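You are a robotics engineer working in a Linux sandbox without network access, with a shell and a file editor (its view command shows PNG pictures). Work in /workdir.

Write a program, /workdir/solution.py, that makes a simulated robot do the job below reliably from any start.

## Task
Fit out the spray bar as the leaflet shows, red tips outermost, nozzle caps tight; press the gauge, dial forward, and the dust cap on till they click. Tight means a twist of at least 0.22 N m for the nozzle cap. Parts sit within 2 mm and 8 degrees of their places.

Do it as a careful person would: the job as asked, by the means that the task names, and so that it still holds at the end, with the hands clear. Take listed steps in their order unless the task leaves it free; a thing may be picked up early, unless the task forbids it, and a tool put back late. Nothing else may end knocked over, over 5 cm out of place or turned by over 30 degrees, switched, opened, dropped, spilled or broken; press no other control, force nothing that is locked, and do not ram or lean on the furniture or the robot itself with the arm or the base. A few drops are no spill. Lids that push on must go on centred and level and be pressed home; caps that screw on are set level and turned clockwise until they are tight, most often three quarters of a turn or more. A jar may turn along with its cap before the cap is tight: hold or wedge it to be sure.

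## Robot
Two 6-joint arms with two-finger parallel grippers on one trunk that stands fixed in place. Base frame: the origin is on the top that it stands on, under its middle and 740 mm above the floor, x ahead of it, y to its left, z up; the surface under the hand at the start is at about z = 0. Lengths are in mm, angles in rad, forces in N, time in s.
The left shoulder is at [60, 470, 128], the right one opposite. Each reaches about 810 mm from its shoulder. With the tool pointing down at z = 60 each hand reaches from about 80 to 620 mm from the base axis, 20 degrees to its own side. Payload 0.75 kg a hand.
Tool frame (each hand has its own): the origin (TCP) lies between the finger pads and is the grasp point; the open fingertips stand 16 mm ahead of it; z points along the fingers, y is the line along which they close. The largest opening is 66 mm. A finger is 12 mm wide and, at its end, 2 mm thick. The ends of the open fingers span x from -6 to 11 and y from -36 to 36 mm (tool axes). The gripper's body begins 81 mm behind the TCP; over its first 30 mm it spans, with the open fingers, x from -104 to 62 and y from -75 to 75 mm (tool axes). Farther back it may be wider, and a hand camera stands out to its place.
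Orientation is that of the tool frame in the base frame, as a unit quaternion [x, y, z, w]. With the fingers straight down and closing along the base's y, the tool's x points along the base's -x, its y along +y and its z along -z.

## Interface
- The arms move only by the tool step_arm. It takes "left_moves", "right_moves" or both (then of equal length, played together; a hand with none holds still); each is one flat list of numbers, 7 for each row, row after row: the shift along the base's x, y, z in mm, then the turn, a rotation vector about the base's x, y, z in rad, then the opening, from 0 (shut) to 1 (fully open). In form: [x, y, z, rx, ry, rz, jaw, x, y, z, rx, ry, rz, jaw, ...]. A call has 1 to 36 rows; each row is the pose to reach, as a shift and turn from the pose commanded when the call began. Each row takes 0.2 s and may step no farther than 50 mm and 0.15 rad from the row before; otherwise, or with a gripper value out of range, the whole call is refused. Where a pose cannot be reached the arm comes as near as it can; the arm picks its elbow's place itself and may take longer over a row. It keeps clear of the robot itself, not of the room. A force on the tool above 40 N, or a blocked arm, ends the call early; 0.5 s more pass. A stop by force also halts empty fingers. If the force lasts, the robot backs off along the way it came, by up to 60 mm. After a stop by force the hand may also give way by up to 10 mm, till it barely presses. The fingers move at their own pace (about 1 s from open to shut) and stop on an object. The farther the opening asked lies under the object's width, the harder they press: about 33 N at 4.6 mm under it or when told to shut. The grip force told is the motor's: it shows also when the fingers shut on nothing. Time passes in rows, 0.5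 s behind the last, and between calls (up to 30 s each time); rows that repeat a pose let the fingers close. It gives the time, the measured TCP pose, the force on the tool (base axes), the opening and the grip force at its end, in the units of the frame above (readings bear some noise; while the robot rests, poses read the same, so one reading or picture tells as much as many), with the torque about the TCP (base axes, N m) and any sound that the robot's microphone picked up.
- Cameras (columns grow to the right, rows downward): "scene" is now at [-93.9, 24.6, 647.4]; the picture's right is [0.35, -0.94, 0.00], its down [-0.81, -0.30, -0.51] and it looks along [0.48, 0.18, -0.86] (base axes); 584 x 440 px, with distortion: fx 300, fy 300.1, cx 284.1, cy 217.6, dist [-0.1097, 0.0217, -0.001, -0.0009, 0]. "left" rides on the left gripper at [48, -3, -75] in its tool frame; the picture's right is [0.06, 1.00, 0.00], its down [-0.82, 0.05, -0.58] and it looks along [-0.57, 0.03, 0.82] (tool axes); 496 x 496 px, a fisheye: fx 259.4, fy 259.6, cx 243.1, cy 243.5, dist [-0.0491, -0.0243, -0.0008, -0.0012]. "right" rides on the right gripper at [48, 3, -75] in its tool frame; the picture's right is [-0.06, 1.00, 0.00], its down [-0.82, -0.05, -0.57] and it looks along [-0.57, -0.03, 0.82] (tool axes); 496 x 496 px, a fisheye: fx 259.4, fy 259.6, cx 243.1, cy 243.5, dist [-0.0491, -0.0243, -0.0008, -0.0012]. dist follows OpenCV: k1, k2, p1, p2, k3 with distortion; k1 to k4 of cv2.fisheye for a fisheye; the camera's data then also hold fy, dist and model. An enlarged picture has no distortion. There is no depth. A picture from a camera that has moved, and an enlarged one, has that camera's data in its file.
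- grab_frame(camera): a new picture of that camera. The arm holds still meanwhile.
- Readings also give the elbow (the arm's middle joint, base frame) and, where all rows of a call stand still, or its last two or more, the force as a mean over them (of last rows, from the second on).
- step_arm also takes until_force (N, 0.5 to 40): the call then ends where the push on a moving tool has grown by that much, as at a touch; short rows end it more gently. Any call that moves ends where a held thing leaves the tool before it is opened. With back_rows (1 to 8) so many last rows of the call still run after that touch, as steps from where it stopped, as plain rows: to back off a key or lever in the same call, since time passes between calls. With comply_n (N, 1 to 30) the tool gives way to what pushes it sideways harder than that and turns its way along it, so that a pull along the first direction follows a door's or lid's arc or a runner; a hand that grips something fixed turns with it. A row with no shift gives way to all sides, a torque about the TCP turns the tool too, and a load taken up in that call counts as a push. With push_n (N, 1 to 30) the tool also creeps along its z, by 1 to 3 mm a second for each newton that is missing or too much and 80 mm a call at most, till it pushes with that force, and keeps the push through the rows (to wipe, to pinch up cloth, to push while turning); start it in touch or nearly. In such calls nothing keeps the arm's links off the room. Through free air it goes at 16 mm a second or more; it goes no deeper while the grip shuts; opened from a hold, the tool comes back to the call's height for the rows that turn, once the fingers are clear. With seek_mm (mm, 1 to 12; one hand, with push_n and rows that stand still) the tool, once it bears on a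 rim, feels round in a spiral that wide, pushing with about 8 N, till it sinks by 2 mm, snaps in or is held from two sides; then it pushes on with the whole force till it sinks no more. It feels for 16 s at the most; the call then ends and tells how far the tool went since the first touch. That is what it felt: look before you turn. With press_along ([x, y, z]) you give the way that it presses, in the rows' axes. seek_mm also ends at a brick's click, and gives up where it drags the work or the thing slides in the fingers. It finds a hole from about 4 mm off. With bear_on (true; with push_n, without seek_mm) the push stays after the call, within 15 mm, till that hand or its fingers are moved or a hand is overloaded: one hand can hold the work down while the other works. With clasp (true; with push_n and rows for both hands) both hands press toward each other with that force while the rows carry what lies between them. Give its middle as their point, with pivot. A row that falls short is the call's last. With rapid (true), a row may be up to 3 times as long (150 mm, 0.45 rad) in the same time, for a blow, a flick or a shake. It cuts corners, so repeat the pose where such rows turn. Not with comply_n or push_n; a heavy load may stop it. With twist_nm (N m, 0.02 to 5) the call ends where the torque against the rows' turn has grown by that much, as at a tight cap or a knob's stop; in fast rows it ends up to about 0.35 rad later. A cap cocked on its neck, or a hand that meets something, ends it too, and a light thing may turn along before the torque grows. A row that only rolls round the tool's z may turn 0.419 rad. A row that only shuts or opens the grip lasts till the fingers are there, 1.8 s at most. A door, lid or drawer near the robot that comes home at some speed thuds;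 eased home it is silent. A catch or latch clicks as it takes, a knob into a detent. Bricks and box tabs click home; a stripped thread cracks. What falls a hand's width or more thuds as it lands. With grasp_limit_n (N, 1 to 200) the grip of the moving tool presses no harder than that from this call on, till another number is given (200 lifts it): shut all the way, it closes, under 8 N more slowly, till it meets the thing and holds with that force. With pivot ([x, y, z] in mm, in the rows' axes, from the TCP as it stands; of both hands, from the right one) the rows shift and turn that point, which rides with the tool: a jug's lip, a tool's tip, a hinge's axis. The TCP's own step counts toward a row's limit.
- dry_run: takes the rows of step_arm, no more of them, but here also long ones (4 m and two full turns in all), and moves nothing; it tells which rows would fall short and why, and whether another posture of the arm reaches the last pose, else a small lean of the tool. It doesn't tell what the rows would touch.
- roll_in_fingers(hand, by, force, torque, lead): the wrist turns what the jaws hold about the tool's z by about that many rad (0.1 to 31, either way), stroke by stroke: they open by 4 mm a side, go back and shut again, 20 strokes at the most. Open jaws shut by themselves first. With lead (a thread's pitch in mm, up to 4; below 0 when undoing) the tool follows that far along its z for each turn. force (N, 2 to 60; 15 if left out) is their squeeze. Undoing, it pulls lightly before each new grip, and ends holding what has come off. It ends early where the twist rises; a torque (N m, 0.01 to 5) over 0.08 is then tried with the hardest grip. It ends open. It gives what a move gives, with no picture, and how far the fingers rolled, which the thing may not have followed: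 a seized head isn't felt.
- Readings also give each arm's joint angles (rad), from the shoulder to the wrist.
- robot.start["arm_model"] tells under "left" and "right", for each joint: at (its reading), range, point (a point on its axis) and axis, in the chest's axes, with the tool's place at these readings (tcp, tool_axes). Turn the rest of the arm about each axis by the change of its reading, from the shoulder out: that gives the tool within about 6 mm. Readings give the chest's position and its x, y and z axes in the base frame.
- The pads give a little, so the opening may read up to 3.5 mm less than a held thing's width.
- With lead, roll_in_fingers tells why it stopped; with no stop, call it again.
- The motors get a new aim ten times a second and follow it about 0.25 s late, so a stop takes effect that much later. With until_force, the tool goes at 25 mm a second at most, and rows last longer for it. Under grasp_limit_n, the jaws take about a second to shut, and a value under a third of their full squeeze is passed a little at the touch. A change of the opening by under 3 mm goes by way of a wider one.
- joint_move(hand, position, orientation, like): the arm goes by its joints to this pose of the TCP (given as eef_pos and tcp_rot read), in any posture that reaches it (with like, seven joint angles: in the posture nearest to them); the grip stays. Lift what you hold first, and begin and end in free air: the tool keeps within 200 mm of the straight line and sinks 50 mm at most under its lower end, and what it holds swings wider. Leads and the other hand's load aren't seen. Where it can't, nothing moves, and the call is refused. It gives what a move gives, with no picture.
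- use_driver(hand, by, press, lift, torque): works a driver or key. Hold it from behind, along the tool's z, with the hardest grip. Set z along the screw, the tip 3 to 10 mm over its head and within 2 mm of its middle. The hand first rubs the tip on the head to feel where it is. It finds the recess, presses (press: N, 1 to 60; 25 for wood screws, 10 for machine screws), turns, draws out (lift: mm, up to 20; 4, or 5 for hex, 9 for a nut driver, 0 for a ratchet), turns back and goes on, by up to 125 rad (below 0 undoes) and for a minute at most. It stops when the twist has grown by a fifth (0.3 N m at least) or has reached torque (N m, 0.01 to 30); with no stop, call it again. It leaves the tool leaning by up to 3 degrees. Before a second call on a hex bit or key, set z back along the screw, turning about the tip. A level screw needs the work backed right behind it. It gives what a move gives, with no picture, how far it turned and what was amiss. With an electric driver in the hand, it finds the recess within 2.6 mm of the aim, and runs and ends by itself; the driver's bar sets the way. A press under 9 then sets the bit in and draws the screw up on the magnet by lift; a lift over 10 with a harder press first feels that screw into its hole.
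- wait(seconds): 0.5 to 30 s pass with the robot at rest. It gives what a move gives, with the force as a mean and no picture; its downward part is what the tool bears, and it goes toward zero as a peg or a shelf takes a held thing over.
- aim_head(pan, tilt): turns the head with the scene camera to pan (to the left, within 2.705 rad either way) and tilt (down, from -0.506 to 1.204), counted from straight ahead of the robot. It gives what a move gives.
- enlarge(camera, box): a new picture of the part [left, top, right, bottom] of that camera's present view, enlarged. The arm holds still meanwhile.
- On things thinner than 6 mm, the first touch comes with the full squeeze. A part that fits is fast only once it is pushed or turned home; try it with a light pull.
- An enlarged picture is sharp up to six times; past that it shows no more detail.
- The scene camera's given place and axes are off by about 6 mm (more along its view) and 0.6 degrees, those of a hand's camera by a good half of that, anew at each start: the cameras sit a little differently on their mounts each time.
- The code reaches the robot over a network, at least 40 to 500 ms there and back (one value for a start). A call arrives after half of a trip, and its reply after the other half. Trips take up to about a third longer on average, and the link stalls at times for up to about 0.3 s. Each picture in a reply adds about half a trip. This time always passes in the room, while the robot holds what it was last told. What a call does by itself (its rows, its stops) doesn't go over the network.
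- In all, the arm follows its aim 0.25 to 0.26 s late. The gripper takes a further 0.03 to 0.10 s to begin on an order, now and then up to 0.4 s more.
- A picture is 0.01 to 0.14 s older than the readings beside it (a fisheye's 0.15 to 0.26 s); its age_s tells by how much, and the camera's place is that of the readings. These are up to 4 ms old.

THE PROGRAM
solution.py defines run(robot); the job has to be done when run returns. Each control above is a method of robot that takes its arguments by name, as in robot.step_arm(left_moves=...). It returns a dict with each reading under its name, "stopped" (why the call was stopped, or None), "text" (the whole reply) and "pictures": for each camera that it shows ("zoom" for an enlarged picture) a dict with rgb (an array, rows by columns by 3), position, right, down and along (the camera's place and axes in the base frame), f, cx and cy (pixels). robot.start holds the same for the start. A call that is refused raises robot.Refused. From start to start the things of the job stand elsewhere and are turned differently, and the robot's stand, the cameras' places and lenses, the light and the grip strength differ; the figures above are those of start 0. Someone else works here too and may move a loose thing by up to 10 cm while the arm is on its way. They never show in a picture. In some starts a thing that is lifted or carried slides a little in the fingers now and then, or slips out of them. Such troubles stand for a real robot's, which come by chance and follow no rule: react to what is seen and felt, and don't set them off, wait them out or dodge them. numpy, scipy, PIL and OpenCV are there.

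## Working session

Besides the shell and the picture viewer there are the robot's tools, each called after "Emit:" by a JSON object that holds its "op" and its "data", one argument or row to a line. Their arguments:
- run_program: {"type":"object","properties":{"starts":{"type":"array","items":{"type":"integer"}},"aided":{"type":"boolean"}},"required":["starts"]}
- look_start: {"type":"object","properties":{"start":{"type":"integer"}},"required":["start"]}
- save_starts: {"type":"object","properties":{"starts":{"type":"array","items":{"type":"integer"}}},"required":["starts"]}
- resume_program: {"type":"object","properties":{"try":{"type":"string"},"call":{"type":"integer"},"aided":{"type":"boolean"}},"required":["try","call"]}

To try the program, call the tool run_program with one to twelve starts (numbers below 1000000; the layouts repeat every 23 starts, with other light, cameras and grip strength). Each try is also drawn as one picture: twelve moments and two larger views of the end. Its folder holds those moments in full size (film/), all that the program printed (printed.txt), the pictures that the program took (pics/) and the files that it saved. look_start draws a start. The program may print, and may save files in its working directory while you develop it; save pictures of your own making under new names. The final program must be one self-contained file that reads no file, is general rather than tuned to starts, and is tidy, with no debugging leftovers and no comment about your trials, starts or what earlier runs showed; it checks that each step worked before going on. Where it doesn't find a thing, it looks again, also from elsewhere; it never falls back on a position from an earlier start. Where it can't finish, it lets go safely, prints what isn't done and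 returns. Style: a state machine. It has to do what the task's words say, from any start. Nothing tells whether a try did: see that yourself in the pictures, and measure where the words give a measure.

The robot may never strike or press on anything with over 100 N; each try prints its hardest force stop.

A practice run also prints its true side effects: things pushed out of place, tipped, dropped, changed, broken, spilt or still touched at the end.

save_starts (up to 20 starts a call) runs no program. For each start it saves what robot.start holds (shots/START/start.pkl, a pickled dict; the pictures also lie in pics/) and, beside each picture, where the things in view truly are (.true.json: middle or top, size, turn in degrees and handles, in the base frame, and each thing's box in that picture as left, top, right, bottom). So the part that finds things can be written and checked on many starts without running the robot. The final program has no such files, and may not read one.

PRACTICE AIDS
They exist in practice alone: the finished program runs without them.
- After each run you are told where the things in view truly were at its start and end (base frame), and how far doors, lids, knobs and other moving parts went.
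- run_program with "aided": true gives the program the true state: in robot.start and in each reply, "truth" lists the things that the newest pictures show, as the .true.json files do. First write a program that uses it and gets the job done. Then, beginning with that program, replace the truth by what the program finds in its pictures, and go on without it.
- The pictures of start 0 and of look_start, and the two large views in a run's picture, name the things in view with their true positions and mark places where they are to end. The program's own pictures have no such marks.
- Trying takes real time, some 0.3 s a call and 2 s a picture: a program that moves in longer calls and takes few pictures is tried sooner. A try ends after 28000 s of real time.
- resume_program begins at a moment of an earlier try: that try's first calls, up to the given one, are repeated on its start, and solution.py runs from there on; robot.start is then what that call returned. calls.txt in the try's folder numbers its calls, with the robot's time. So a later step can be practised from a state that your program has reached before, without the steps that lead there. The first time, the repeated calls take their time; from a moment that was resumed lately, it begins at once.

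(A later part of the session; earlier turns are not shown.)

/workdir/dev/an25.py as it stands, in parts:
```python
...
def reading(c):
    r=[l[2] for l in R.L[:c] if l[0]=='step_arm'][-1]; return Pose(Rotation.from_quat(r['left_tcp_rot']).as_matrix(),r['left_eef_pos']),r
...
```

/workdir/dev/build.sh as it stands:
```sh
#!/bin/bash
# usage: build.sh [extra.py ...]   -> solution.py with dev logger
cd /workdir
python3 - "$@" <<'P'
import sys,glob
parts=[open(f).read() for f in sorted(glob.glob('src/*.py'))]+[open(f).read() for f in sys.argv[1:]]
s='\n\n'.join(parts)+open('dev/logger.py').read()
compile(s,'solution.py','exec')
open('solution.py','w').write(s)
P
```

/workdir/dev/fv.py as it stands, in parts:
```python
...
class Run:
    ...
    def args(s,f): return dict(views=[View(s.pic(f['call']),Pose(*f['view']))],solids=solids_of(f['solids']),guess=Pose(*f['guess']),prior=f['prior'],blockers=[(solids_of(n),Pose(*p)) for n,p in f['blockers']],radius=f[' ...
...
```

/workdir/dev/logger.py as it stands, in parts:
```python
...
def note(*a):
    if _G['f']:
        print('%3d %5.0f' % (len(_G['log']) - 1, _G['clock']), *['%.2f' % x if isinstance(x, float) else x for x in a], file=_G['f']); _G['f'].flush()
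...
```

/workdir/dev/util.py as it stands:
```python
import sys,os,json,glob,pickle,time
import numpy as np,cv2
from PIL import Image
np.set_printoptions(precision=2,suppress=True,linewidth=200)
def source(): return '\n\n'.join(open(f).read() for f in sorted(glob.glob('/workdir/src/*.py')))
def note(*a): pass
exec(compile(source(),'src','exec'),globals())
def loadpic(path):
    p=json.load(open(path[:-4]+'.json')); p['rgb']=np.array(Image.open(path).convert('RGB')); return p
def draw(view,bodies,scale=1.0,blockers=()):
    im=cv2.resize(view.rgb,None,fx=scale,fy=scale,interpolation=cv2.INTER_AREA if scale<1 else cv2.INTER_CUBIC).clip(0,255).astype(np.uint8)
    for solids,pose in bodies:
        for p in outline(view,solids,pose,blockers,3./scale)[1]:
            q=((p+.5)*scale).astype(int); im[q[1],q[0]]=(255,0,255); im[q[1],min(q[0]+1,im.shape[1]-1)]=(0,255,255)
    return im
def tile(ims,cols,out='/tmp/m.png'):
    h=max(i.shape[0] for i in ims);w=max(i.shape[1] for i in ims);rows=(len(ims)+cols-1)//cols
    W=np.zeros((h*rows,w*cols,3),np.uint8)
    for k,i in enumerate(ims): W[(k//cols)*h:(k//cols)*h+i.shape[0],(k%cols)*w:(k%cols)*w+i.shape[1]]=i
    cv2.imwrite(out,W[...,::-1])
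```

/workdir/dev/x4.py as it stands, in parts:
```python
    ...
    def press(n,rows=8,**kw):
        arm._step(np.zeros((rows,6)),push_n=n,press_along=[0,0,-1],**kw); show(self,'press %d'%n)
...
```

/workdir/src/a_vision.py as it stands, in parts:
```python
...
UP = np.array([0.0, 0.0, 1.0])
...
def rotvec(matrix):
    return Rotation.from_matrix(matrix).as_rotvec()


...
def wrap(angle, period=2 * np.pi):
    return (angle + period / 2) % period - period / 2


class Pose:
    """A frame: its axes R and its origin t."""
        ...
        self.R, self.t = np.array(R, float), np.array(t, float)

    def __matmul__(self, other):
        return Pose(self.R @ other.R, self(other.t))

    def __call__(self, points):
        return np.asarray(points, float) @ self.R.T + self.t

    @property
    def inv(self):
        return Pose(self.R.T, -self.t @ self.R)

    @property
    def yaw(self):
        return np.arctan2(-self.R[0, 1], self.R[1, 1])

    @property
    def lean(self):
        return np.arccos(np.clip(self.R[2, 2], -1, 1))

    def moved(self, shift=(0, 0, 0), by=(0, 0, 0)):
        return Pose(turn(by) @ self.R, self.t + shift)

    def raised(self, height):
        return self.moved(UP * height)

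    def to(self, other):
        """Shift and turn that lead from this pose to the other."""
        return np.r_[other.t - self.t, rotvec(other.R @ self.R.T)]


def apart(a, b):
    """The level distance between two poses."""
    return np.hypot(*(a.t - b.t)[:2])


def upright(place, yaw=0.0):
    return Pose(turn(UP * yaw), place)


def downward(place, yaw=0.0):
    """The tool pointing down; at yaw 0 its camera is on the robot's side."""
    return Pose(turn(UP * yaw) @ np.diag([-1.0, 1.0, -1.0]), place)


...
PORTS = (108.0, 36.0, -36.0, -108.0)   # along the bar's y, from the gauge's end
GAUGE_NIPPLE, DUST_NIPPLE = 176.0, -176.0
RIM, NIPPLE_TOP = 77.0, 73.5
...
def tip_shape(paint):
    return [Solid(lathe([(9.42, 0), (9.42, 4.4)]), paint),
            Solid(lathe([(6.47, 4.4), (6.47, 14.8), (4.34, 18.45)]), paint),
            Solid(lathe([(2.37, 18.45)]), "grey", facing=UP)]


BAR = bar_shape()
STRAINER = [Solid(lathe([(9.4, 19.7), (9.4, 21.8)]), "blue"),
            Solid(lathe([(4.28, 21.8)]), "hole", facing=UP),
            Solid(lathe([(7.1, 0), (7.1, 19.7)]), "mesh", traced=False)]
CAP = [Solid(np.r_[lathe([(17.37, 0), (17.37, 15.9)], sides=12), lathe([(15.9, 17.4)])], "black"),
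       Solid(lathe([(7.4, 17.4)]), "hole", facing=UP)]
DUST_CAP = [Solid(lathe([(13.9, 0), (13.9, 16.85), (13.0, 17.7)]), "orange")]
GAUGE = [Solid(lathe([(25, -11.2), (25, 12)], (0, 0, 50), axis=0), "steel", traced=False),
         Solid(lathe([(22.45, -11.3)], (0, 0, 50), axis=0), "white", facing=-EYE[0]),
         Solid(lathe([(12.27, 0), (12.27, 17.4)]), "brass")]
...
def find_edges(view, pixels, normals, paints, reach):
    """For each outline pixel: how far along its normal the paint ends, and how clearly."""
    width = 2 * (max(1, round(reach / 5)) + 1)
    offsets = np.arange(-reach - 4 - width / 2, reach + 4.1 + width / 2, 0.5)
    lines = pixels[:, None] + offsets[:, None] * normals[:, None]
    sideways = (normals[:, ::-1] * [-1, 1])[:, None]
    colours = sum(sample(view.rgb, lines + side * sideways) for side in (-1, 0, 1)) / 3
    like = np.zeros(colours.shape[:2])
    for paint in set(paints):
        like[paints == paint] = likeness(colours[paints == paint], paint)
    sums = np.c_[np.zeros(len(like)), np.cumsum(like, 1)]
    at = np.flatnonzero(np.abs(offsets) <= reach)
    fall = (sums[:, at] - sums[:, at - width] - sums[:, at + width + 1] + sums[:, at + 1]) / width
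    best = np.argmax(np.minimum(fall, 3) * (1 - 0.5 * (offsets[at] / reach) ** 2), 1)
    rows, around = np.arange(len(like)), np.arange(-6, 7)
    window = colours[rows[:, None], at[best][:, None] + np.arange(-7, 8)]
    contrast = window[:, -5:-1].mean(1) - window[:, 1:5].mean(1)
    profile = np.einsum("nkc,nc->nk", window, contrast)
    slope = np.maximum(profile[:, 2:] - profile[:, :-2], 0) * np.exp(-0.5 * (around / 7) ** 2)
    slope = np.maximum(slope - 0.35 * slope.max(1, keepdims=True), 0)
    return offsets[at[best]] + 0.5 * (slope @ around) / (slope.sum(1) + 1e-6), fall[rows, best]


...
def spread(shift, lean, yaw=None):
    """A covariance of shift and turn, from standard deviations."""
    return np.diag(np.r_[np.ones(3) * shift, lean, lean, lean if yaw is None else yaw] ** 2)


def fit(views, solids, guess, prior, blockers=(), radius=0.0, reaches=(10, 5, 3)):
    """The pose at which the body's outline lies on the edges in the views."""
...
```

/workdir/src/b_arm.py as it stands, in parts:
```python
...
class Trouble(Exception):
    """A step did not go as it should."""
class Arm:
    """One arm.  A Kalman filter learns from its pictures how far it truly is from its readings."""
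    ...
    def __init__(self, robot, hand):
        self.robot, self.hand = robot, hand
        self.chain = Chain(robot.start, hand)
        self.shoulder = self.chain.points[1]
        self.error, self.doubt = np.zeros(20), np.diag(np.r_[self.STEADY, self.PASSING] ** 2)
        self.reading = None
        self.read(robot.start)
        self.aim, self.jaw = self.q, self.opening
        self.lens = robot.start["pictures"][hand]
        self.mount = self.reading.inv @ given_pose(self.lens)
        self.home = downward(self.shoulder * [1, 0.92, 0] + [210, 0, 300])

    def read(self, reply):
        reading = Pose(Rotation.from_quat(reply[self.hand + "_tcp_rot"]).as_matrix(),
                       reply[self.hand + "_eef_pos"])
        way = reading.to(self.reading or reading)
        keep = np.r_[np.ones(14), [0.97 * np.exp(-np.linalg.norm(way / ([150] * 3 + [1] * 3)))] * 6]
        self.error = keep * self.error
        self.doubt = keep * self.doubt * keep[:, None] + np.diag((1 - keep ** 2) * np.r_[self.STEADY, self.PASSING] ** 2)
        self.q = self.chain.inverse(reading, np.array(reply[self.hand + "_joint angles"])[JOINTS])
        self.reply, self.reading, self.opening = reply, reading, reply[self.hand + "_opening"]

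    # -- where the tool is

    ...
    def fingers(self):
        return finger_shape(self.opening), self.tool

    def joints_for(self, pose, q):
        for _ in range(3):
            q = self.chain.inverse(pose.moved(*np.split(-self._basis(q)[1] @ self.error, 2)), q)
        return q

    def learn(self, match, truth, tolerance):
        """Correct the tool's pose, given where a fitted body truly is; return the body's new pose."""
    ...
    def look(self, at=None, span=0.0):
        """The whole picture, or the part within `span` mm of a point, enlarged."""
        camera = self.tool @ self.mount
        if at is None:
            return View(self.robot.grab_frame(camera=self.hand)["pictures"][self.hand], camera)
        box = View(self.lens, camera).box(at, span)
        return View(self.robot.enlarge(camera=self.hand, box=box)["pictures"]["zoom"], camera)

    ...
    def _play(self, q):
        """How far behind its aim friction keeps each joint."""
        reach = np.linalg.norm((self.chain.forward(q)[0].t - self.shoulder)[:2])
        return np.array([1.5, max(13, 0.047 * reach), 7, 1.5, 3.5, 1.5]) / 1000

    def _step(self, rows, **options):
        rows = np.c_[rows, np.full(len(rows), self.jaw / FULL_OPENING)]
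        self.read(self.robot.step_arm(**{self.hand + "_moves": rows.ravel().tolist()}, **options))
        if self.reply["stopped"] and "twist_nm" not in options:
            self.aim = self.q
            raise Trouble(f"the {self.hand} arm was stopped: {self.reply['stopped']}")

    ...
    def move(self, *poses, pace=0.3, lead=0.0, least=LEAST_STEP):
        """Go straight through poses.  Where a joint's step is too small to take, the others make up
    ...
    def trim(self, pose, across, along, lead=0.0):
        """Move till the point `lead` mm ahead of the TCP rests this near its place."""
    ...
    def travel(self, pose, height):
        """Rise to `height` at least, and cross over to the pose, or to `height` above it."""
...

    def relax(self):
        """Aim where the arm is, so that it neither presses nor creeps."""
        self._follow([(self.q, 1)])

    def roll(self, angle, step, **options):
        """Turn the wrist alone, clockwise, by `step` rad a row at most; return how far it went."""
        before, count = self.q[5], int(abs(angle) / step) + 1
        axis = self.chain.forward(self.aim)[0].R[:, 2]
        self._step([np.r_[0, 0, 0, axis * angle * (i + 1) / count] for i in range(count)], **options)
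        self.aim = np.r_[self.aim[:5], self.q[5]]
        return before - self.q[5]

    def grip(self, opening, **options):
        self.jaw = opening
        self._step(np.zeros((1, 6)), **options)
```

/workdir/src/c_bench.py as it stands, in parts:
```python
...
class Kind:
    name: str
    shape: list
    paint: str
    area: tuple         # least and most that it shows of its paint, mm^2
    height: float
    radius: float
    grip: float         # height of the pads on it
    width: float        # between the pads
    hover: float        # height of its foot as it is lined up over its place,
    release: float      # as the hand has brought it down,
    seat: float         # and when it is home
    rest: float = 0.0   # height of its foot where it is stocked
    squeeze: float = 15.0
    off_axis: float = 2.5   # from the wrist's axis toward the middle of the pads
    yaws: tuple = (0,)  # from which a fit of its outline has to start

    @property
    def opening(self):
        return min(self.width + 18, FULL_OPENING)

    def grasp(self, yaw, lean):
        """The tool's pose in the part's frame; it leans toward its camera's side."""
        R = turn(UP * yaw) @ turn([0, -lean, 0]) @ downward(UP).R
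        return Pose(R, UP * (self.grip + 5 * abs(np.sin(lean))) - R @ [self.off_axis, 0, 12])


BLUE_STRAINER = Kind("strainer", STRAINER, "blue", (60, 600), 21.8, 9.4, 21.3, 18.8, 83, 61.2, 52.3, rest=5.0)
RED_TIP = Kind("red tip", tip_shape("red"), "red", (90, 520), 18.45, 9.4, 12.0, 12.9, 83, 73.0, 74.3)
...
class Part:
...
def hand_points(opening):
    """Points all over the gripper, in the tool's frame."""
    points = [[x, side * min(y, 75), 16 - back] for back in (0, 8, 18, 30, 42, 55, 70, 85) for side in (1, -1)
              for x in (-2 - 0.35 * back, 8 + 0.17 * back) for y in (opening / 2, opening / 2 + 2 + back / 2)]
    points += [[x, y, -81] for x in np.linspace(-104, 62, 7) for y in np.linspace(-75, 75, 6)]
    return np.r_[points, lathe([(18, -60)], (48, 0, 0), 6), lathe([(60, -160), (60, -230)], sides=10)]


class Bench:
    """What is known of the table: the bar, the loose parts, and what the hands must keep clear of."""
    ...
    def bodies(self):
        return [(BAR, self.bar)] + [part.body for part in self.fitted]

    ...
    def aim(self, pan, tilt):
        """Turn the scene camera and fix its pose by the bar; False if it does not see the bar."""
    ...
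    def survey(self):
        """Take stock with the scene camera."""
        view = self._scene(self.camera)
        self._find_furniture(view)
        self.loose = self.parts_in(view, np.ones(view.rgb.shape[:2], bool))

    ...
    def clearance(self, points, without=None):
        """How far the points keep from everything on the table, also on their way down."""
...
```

View /tmp/m.png

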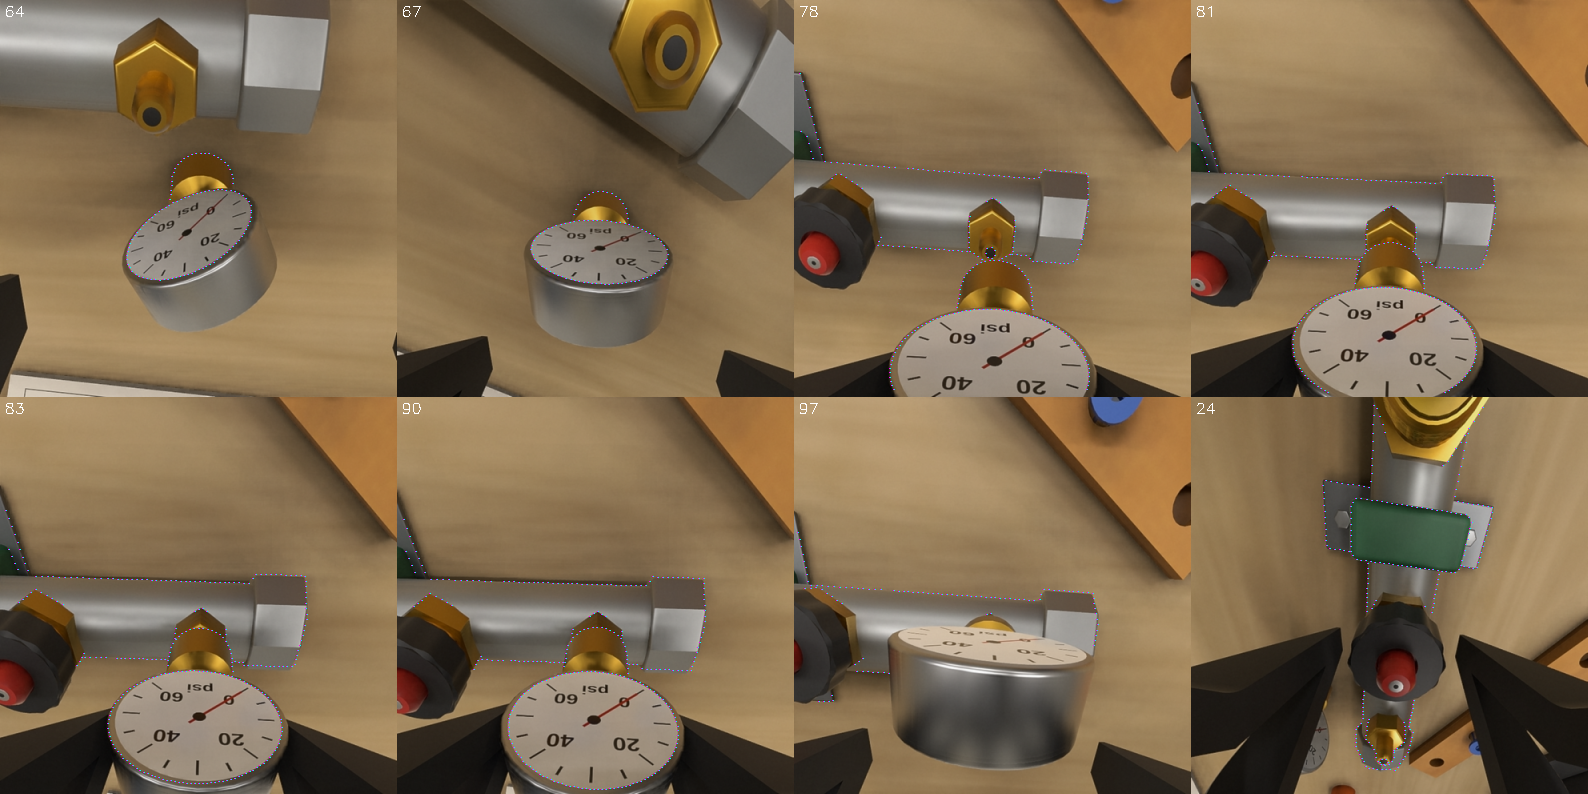

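```bash
cd /workdir && python3 - <<'E'
s=open('src/a_vision.py').read()
s=s.replace('''    sums = np.c_[np.zeros(len(like))''','''    dial = paints == "white"      # ends at its bezel, however dark it is beyond
    like[dial] = np.maximum(like[dial], like[dial].max(1, keepdims=True) - 0.7)
    sums = np.c_[np.zeros(len(like))''')
open('src/a_vision.py','w').write(s)

s=open('src/b_arm.py').read()
s=s.replace('''    def relax(self):''','''    def press(self, force):
        """Push straight down for a moment."""
        self._step(np.zeros((8, 6)), push_n=force, press_along=[0, 0, -1])
        self.aim = self.q + np.eye(6)[1] * self._play(self.q)

    def relax(self):''')
s=s.replace('''        self.reply, self.reading, self.opening = reply, reading, reply[self.hand + "_opening"]
''','''        self.reply, self.reading, self.opening = reply, reading, reply[self.hand + "_opening"]
        self.heard += str(reply.get("heard", ""))
''')
s=s.replace("        self.reading = None\n","        self.reading, self.heard = None, \"\"\n")
s=s.replace('''    def joints_for(self''','''    @property
    def torque(self):
        """What resists a clockwise turn of the wrist, N m."""
        return -self.reading.R[:, 2] @ self.reply[self.hand + "_moment"]

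    def joints_for(self''')
open('src/b_arm.py','w').write(s)

s=open('src/c_bench.py').read()
a=s.index('    hover: float'); b=s.index('    rest: float')
s=s[:a]+'''    aim: float          # height of its foot that the hand makes for,
    entered: float      # below which it is in its place,
    seat: float         # and when it is home
'''+s[b:]
a=s.index('BLUE_STRAINER ='); b=s.index('KINDS =')
s=s[:a]+'''BLUE_STRAINER = Kind("strainer", STRAINER, "blue", (60, 600), 21.8, 9.4, 21.3, 18.8, 61, 64, 52.3, rest=5.0)
RED_TIP = Kind("red tip", tip_shape("red"), "red", (90, 520), 18.45, 9.4, 12.0, 12.9, 72.5, 75.6, 74.3)
YELLOW_TIP = Kind("yellow tip", tip_shape("yellow"), "yellow", (70, 520), 18.45, 9.4, 12.0, 12.9, 72.5, 75.6, 74.3)
NOZZLE_CAP = Kind("nozzle cap", CAP, "black", (260, 1800), 17.4, 17.4, 8.0, 34.0, 67.5, 71, 64.8,
                  squeeze=40, off_axis=0, yaws=(0, 0.17, 0.35))
PRESSURE_GAUGE = Kind("gauge", GAUGE, "steel", (500, 3600), 75.0, 27.0, 46.0, 50.0, 63, 68, 60,
                      squeeze=40, yaws=np.arange(14) * 0.45)
ORANGE_CAP = Kind("dust cap", DUST_CAP, "orange", (250, 1300), 17.7, 13.9, 9.0, 27.8, 63, 68, 60, squeeze=40)
'''+s[b:]
open('src/c_bench.py','w').write(s)
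E
cat > src/d_job.py <<'E'
# ---------------------------------------------------------------- the job

HOVER = 83.0            # height of a part's foot as it is lined up over its place
YAWS = np.arange(24) * np.pi / 12
LEANS = (0.0, 0.26, 0.52)
TIGHT = 0.42            # N m as read; the wrist's friction is a small part of it
MOST_TROUBLES = 10      # in one step


@dataclass
class Step:
    kind: Kind
    y: float            # its place along the bar
    troubles: int = 0


def leaflet_steps():
    steps = []
    for y, tip in zip(PORTS, (RED_TIP, YELLOW_TIP, YELLOW_TIP, RED_TIP)):
        steps += [Step(BLUE_STRAINER, y), Step(tip, y)]
    steps += [Step(NOZZLE_CAP, y) for y in PORTS]
    return steps + [Step(PRESSURE_GAUGE, GAUGE_NIPPLE), Step(ORANGE_CAP, DUST_NIPPLE)]


@dataclass
class Grasp:
    merit: float
    arm: Arm
    part: Part
    pose: Pose
    lean: float


def off_centre(pose):
    return np.hypot(*pose.t[:2])


class Job:
    """The state machine: each state is a method that returns the next one."""

    def __init__(self, robot):
        self.arms = [Arm(robot, hand) for hand in ("left", "right")]
        self.bench = Bench(robot, [arm.shoulder for arm in self.arms])
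        self.steps = leaflet_steps()
        self.arm, self.plan = self.arms[0], None
        self.held = None        # the part's pose in the tool's frame
        self.missed = []        # parts that were not found where they seemed to be

    def run(self):
        state = self.begin
        while state:
            note("STATE", state.__name__, self.kind.name if self.steps else "")  # dev
            try:
                state = state()
            except Trouble as trouble:
                print(f"{self.kind.name}: {trouble}")
                note("TROUBLE", trouble)  # dev
                self.steps[0].troubles += 1
                state = self.recover if self.steps[0].troubles < MOST_TROUBLES + 3 else None

    @property
    def kind(self):
        return self.steps[0].kind

    def place(self, height):
        """The pose of the present step's part over its place."""
        return self.bench.bar @ upright([0, self.steps[0].y, height])

    @property
    def fitter(self):
        """The arm that serves the present step's place."""
        return min(self.arms, key=lambda arm: np.linalg.norm(self.place(0).t - arm.shoulder))

    @property
    def ceiling(self):
        """The TCP's height on its way."""
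        return max([150] + [part.pose.t[2] + part.kind.height + 38 for part in self.bench.fitted])

    # -- planning

    def best_grasp(self, arm, part, leans=None):
        kind, gauge = part.kind, part.kind is PRESSURE_GAUGE
        options = [(part.pose @ kind.grasp(yaw, lean), lean)
                   for lean in leans or LEANS[gauge:] for yaw in (YAWS[:1] if gauge else YAWS)]
        hand = hand_points(kind.opening)
        gaps = self.bench.clearance(np.array([pose(hand) for pose, _ in options]), part)
        grasps = []
        for (pose, lean), gap in zip(options, gaps):
            twist, stretch = abs(arm.twist(pose)), arm.stretch(pose.raised(30))
            merit = min(gap, 14) - 22 * lean - twist - 100 * (twist > 2.7) - 600 * max(stretch - 0.95, 0)
            grasps.append(Grasp(merit, arm, part, pose, lean))
        return max(grasps, key=lambda grasp: grasp.merit)

    def is_direct(self, grasp):
        """Whether the part can go to its place in this grasp."""
        return grasp.arm is self.fitter and (grasp.lean == 0 or self.kind is PRESSURE_GAUGE)

    def free_spot(self):
        """A clear place on the table that both the holding and the fitting arm reach."""
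        spots = np.array([[x, y, 0.0] for x in range(130, 330, 10) for y in range(-400, 400, 10)])
        reach = np.max([np.linalg.norm((spots - arm.shoulder)[:, :2], axis=1) for arm in (self.arm, self.fitter)], 0)
        room = self.bench.clearance(spots[:, None], self.plan.part)
        way = np.linalg.norm(spots - self.plan.part.pose.t, axis=1)
        return spots[np.argmax(np.minimum(room, 70) - np.maximum(reach - 510, 0) - 0.02 * way)]

    def carrying(self, goal, yaw):
        """The tool's pose that has the held part upright at the goal, with the tool at this yaw."""
        pose = goal @ self.held.inv
        if self.kind is not PRESSURE_GAUGE:
            pose = goal.moved(by=UP * wrap(yaw - pose.yaw)) @ self.held.inv
        return pose

    def over_place(self, height):
        return self.carrying(self.place(height), self.bench.bar.yaw)

    # -- measuring

    def sight_bar(self, view, blockers=(), doubt=spread(4, 0.02), radius=8, reaches=(14, 8, 5, 3)):
        """Correct the arm's pose by the bar in a view, and the view's pose with it."""
        arm, bar = self.arm, self.bench.bar
        match = fit([view], BAR, bar, doubt, [arm.fingers, *blockers, *self.bench.bodies[1:]], radius, reaches)
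        note("bar", match.pose([0, self.steps[0].y, RIM]) - self.place(RIM).t, np.degrees(bar.to(match.pose)[3:]), match.share, match.count)  # dev
        if match.share < 0.4 or match.count < 50:
            raise Trouble("the hand's camera does not find the bar")
        arm.learn(match, bar, spread(0.1, 0.002))
        view.pose = arm.tool @ arm.mount

    def sight_part(self, span, radius):
        """Find the planned part anew with the hand's camera."""
        part, kind = self.plan.part, self.kind
        view = self.arm.look(part.middle, span)
        match = max((fit([view], kind.shape, part.pose.moved(by=yaw * UP), spread((8, 8, 4), 0.02, 0.3),
                         [self.arm.fingers, *self.bench.bodies], radius) for yaw in kind.yaws),
                    key=lambda match: match.count * match.share)
        note("part", match.pose.t, match.pose.t - part.pose.t, np.degrees([match.pose.lean, match.pose.yaw]), match.share, match.count)  # dev
        if match.share < 0.6 or match.count < 30:
            self.missed.append(part)
            raise Trouble("it is not where it seemed to be")
        part.pose = upright(match.pose.t, match.pose.yaw if len(kind.yaws) > 1 else 0)

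    def sight_held(self, view):
        """Measure how the part sits in the fingers."""
        tool = self.arm.tool
        axes = np.kron(np.eye(2), tool.R)
        doubt = axes @ np.diag([2.5, 1.5, 2.5, 0.03, 0.1, 0.1]) ** 2 @ axes.T
        match = fit([view], self.kind.shape, tool @ self.held, doubt, [self.arm.fingers], 5, (16, 8, 5, 3))
        note("held", (tool.inv @ match.pose).t, np.degrees(rotvec((tool.inv @ match.pose).R @ self.held.R.T)), match.share, match.count)  # dev
        if match.share < 0.5 or match.count < 30:
            raise Trouble("it is not seen in the fingers")
        self.held = tool.inv @ match.pose

    def sight_both(self):
        """Measure the held part and the bar in one picture; return the part's pose on its place."""
        arm, kind = self.arm, self.kind
        view = arm.look(Part(kind, arm.tool @ self.held).middle / 2 + self.place(60).t / 2, 48 + kind.height / 3)
        self.sight_held(view)
        self.sight_bar(view, [(kind.shape, arm.tool @ self.held)])
        offset = self.place(0).inv @ arm.tool @ self.held
        note("offset", offset.t, np.degrees(rotvec(offset.R)))  # dev
        return offset

    # -- states

    def begin(self):
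        for arm in self.arms:
            arm.jaw = 46
            arm.travel(arm.home, 300)
        if not any(self.bench.aim(pan, 0.95) for pan in (0.15, 0.4, -0.1)):
            raise Trouble("the spray bar is not to be seen")
        return self.calibrate

    def calibrate(self):
        """Find each hand camera's seat by the fingers, and each arm's errors by the bar."""
        bar = self.bench.bar
        for self.arm, y in zip(self.arms, (100, -150)):
            arm = self.arm
            arm.travel(downward(bar([0, y, 175]), bar.yaw), 175)
            view = arm.look(arm.tool([3, 0, 6]), 40)
            match = max((fit([view], *arm.fingers, spread(4, 0.006), radius=radius, reaches=(2 * radius, 12, 6, 3))
                         for radius in (6, 10)), key=lambda match: match.share)
            note("fingers", (arm.tool.inv @ match.pose).t, match.share)  # dev
            if match.share < 0.6:
                raise Trouble("a hand's camera does not find its fingers")
            arm.mount = match.pose.inv @ view.pose
            self.sight_bar(arm.look(), doubt=spread(20, 0.07), radius=40)
            self.sight_bar(arm.look(bar([0, y, 50]), 110))
            arm.travel(arm.home, self.ceiling)
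        self.arm = None
        return self.choose

    def choose(self):
        """Take stock, and choose the part, the arm and the grasp for the present step."""
        self.bench.survey()
        grasps = [self.best_grasp(arm, part) for part in self.bench.loose if part.kind is self.kind
                  for arm in self.arms]
        if not grasps:
            raise Trouble("none is to be seen")
        self.plan = max(grasps, key=lambda grasp: grasp.merit + 8 * self.is_direct(grasp) - 20 * sum(
            apart(grasp.part.pose, part.pose) < 20 for part in self.missed if part.kind is self.kind))
        self.arm = self.plan.arm
        note("plan", self.arm.hand, self.plan.part.pose.t, self.plan.merit, self.plan.lean, np.degrees(self.plan.pose.yaw))  # dev
        return self.inspect

    def inspect(self):
        """Look at the part from above; at the gauge, from before its dial."""
        arm, pose = self.arm, self.plan.pose
        arm.jaw = self.kind.opening
        arm.travel(pose.moved(50 * pose.R[:, 0] * (self.kind is PRESSURE_GAUGE)), self.ceiling)
        self.sight_part(60, 22)
        self.plan = self.best_grasp(arm, self.plan.part)
        if np.linalg.norm(arm.tool.to(self.plan.pose)[3:]) > 0.3 or apart(arm.tool, self.plan.pose) > 25:
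            arm.travel(self.plan.pose, self.ceiling)
        return self.grasp

    def grasp(self):
        arm, kind, part, pose = self.arm, self.kind, self.plan.part, self.plan.pose
        arm.move(pose.raised(kind.height - kind.grip + 20), pace=0.7)
        before = part.pose
        self.sight_part(max(35, 0.7 * kind.height), 8)
        pose = part.pose @ before.inv @ pose if kind is PRESSURE_GAUGE else pose.moved(part.pose.t - before.t)
        if apart(arm.tool, pose) > 3:
            arm.trim(pose.raised(kind.height - kind.grip + 12), 2, 5)
        arm.trim(pose, 1.3, 1.8, 12)
        note("grasp miss", arm.tool.to(pose))  # dev
        held = arm.tool.inv @ part.pose
        arm.grip(0, grasp_limit_n=kind.squeeze)
        note("opening", arm.opening, arm.reply[arm.hand + "_grip_force"])  # dev
        if not kind.width - 4 < arm.opening < kind.width + 2.5:
            raise Trouble("the fingers missed it")
        self.held = held.moved([0, -held([0, 0, kind.grip])[1], 0])
        arm.move(arm.tool.raised(30))
        return self.offer if self.is_direct(self.plan) else self.ferry

    def ferry(self):
        """Stand the part where the fitting arm can take it from straight above."""
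        arm, part = self.arm, self.plan.part
        part.pose = goal = upright(self.free_spot())
        yaw = self.best_grasp(arm, part, [self.plan.lean]).pose.yaw
        note("ferry to", goal.t, np.degrees(yaw))  # dev
        arm.travel(self.carrying(goal, yaw), self.ceiling)
        self.sight_held(arm.look(Part(self.kind, arm.tool @ self.held).middle, 45))
        arm.move(self.carrying(goal.raised(25), yaw), pace=0.7)
        arm.trim(self.carrying(goal.raised(10), yaw), 4, 3)
        arm.move(self.carrying(goal.raised(-3), yaw), pace=0.15)
        note("set down at", (arm.tool @ self.held).t)  # dev
        self.let_go()
        return self.withdraw

    def let_go(self):
        self.held = None
        self.arm.grip(self.kind.opening)
        self.arm.move(self.arm.tool.raised(25))

    def withdraw(self):
        self.arm.travel(self.arm.home, self.ceiling)
        return self.choose if self.steps and self.steps[0].troubles < MOST_TROUBLES else self.finish

    def offer(self):
        """Bring the part over its place."""
        self.arm.travel(self.over_place(HOVER + 28), self.ceiling)
        self.sight_both()
        return self.insert

    def insert(self):
        """Line the part up and lower it, till it is seen to be in its place."""
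        arm, kind = self.arm, self.kind
        arm.heard = ""
        for _ in range(5):
            lead = self.held.t[2]
            for _ in range(3):
                arm.trim(self.over_place(HOVER), 0.8, 3, lead)
                offset = self.sight_both()
                if off_centre(offset) < 1.1 and offset.lean < 0.05:
                    break
            arm.move(self.over_place(kind.aim), pace=0.15, lead=lead)
            offset = self.sight_both()
            if offset.t[2] > kind.entered and off_centre(offset) < 1.3:
                arm.press(3)
                offset = self.sight_both()
            if offset.t[2] < kind.entered and off_centre(offset) < 2.5:
                return {NOZZLE_CAP: self.screw, PRESSURE_GAUGE: self.click, ORANGE_CAP: self.click}.get(kind, self.check)
            note("RETRY")  # dev
            arm.move(arm.tool.raised(HOVER - offset.t[2]))
        raise Trouble("it does not go into its place")

    def screw(self):
        """Turn the cap stroke by stroke till it is tight."""
        arm, kind = self.arm, self.kind
        self.held = None
        for _ in range(10):
            turned = arm.roll(min(arm.q[5] + 2.4, 4.9), 0.14, twist_nm=0.15)
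            note("stroke", turned, arm.torque, arm.opening, self.place(0).inv(arm.tool([0, 0, 12])))  # dev
            for _ in range(8 if arm.reply["stopped"] else 0):
                arm.roll(0.05, 0.14)
                note("torque", arm.torque, arm.opening)  # dev
                if arm.torque > TIGHT:
                    return self.check
            arm.grip(kind.opening)
            arm.roll(arm.q[5] - 2.4, 0.4)
            self.sight_bar(arm.look(self.place(60).t, 55), [(CAP, self.place(67))])
            arm.trim(downward(self.place(84).t, arm.tool.yaw), 1.5, 2.5, 12)
            arm.relax()
            arm.grip(0)
            if not kind.width - 4 < arm.opening < kind.width + 2.5:
                raise Trouble("the fingers missed it")
        raise Trouble("it does not come tight")

    def click(self):
        """Press the part on, harder and harder, till it clicks."""
        arm = self.arm
        for force in (8, 13, 18, 24):
            if "snap" in arm.heard or "click" in arm.heard:
                return self.check
            arm.press(force)
            note("pressed", force, arm.heard, (self.place(0).inv @ arm.tool @ self.held).t)  # dev
        return self.check

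    def check(self):
        """Let go, and see that the part is home."""
        arm, kind = self.arm, self.kind
        arm.relax()
        self.let_go()
        aside = 50 if kind is PRESSURE_GAUGE else -20
        arm.move(Pose(arm.tool.R, self.place(kind.seat + kind.height + 42).t + aside * arm.tool.R[:, 0]), pace=0.7)
        part = Part(kind, self.place(kind.seat))
        view = arm.look(part.middle, 48 + kind.height / 3)
        self.sight_bar(view, [part.body])
        match = max((fit([view], kind.shape, part.pose.moved(by=yaw * UP), spread((2, 2, 4), 0.05, 0.3), [arm.fingers], 4)
                     for yaw in kind.yaws[:3]), key=lambda match: match.count * match.share)
        note("check", (part.pose.inv @ match.pose).t, np.degrees([match.pose.lean, match.pose.yaw]), match.share, match.count)  # dev
        self.bench.fitted.append(part)
        self.steps.pop(0)
        return self.withdraw

    def recover(self):
        """Put down what is held, and begin the step again."""
        arm = self.arm
        if arm is None:
            return self.choose if self.steps[0].troubles < MOST_TROUBLES else self.finish
        if self.plan is None:
            return self.begin
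        if self.held and arm.opening > self.kind.width - 4:
            arm.move(arm.tool.raised(30))
            return self.ferry
        self.let_go()
        return self.withdraw

    def finish(self):
        for step in self.steps:
            print(f"Not done: {step.kind.name}, {step.y:+.0f} mm along the bar")


def run(robot):
    Job(robot).run()
E
dev/build.sh && cd dev && python3 - <<'E'
from fv import *
R=Run('014_start8')
for f in R.F:
    if f['solids']=='gauge' and f['call']>67:
        m=fit(**R.args(f)); print(f['call'],f['pose'][1],m.pose.t,'%.2f %.2f'%(f['share'],m.share))
E
```

```text
78 [281.89 324.37 113.01] [283.01 324.35 110.22] 0.90 0.98
81 [282.48 323.01  81.59] [283.51 322.83  78.75] 0.78 0.84
83 [282.05 323.05  66.18] [283.04 322.96  63.37] 0.72 0.93
86 [281.47 322.86  62.3 ] [282.29 322.77  59.39] 0.72 0.92
88 [281.4  322.9   62.55] [282.28 322.79  59.64] 0.69 0.92
90 [282.47 322.63  59.92] [282.48 322.62  59.93] 0.91 0.91
```

```bash
cd /workdir && ls && wc -l src/*.py
```

```text
dev
pics
runs
shots
solution.py
src
start0
tools
  439 src/a_vision.py
  230 src/b_arm.py
  208 src/c_bench.py
  354 src/d_job.py
 1231 total
```

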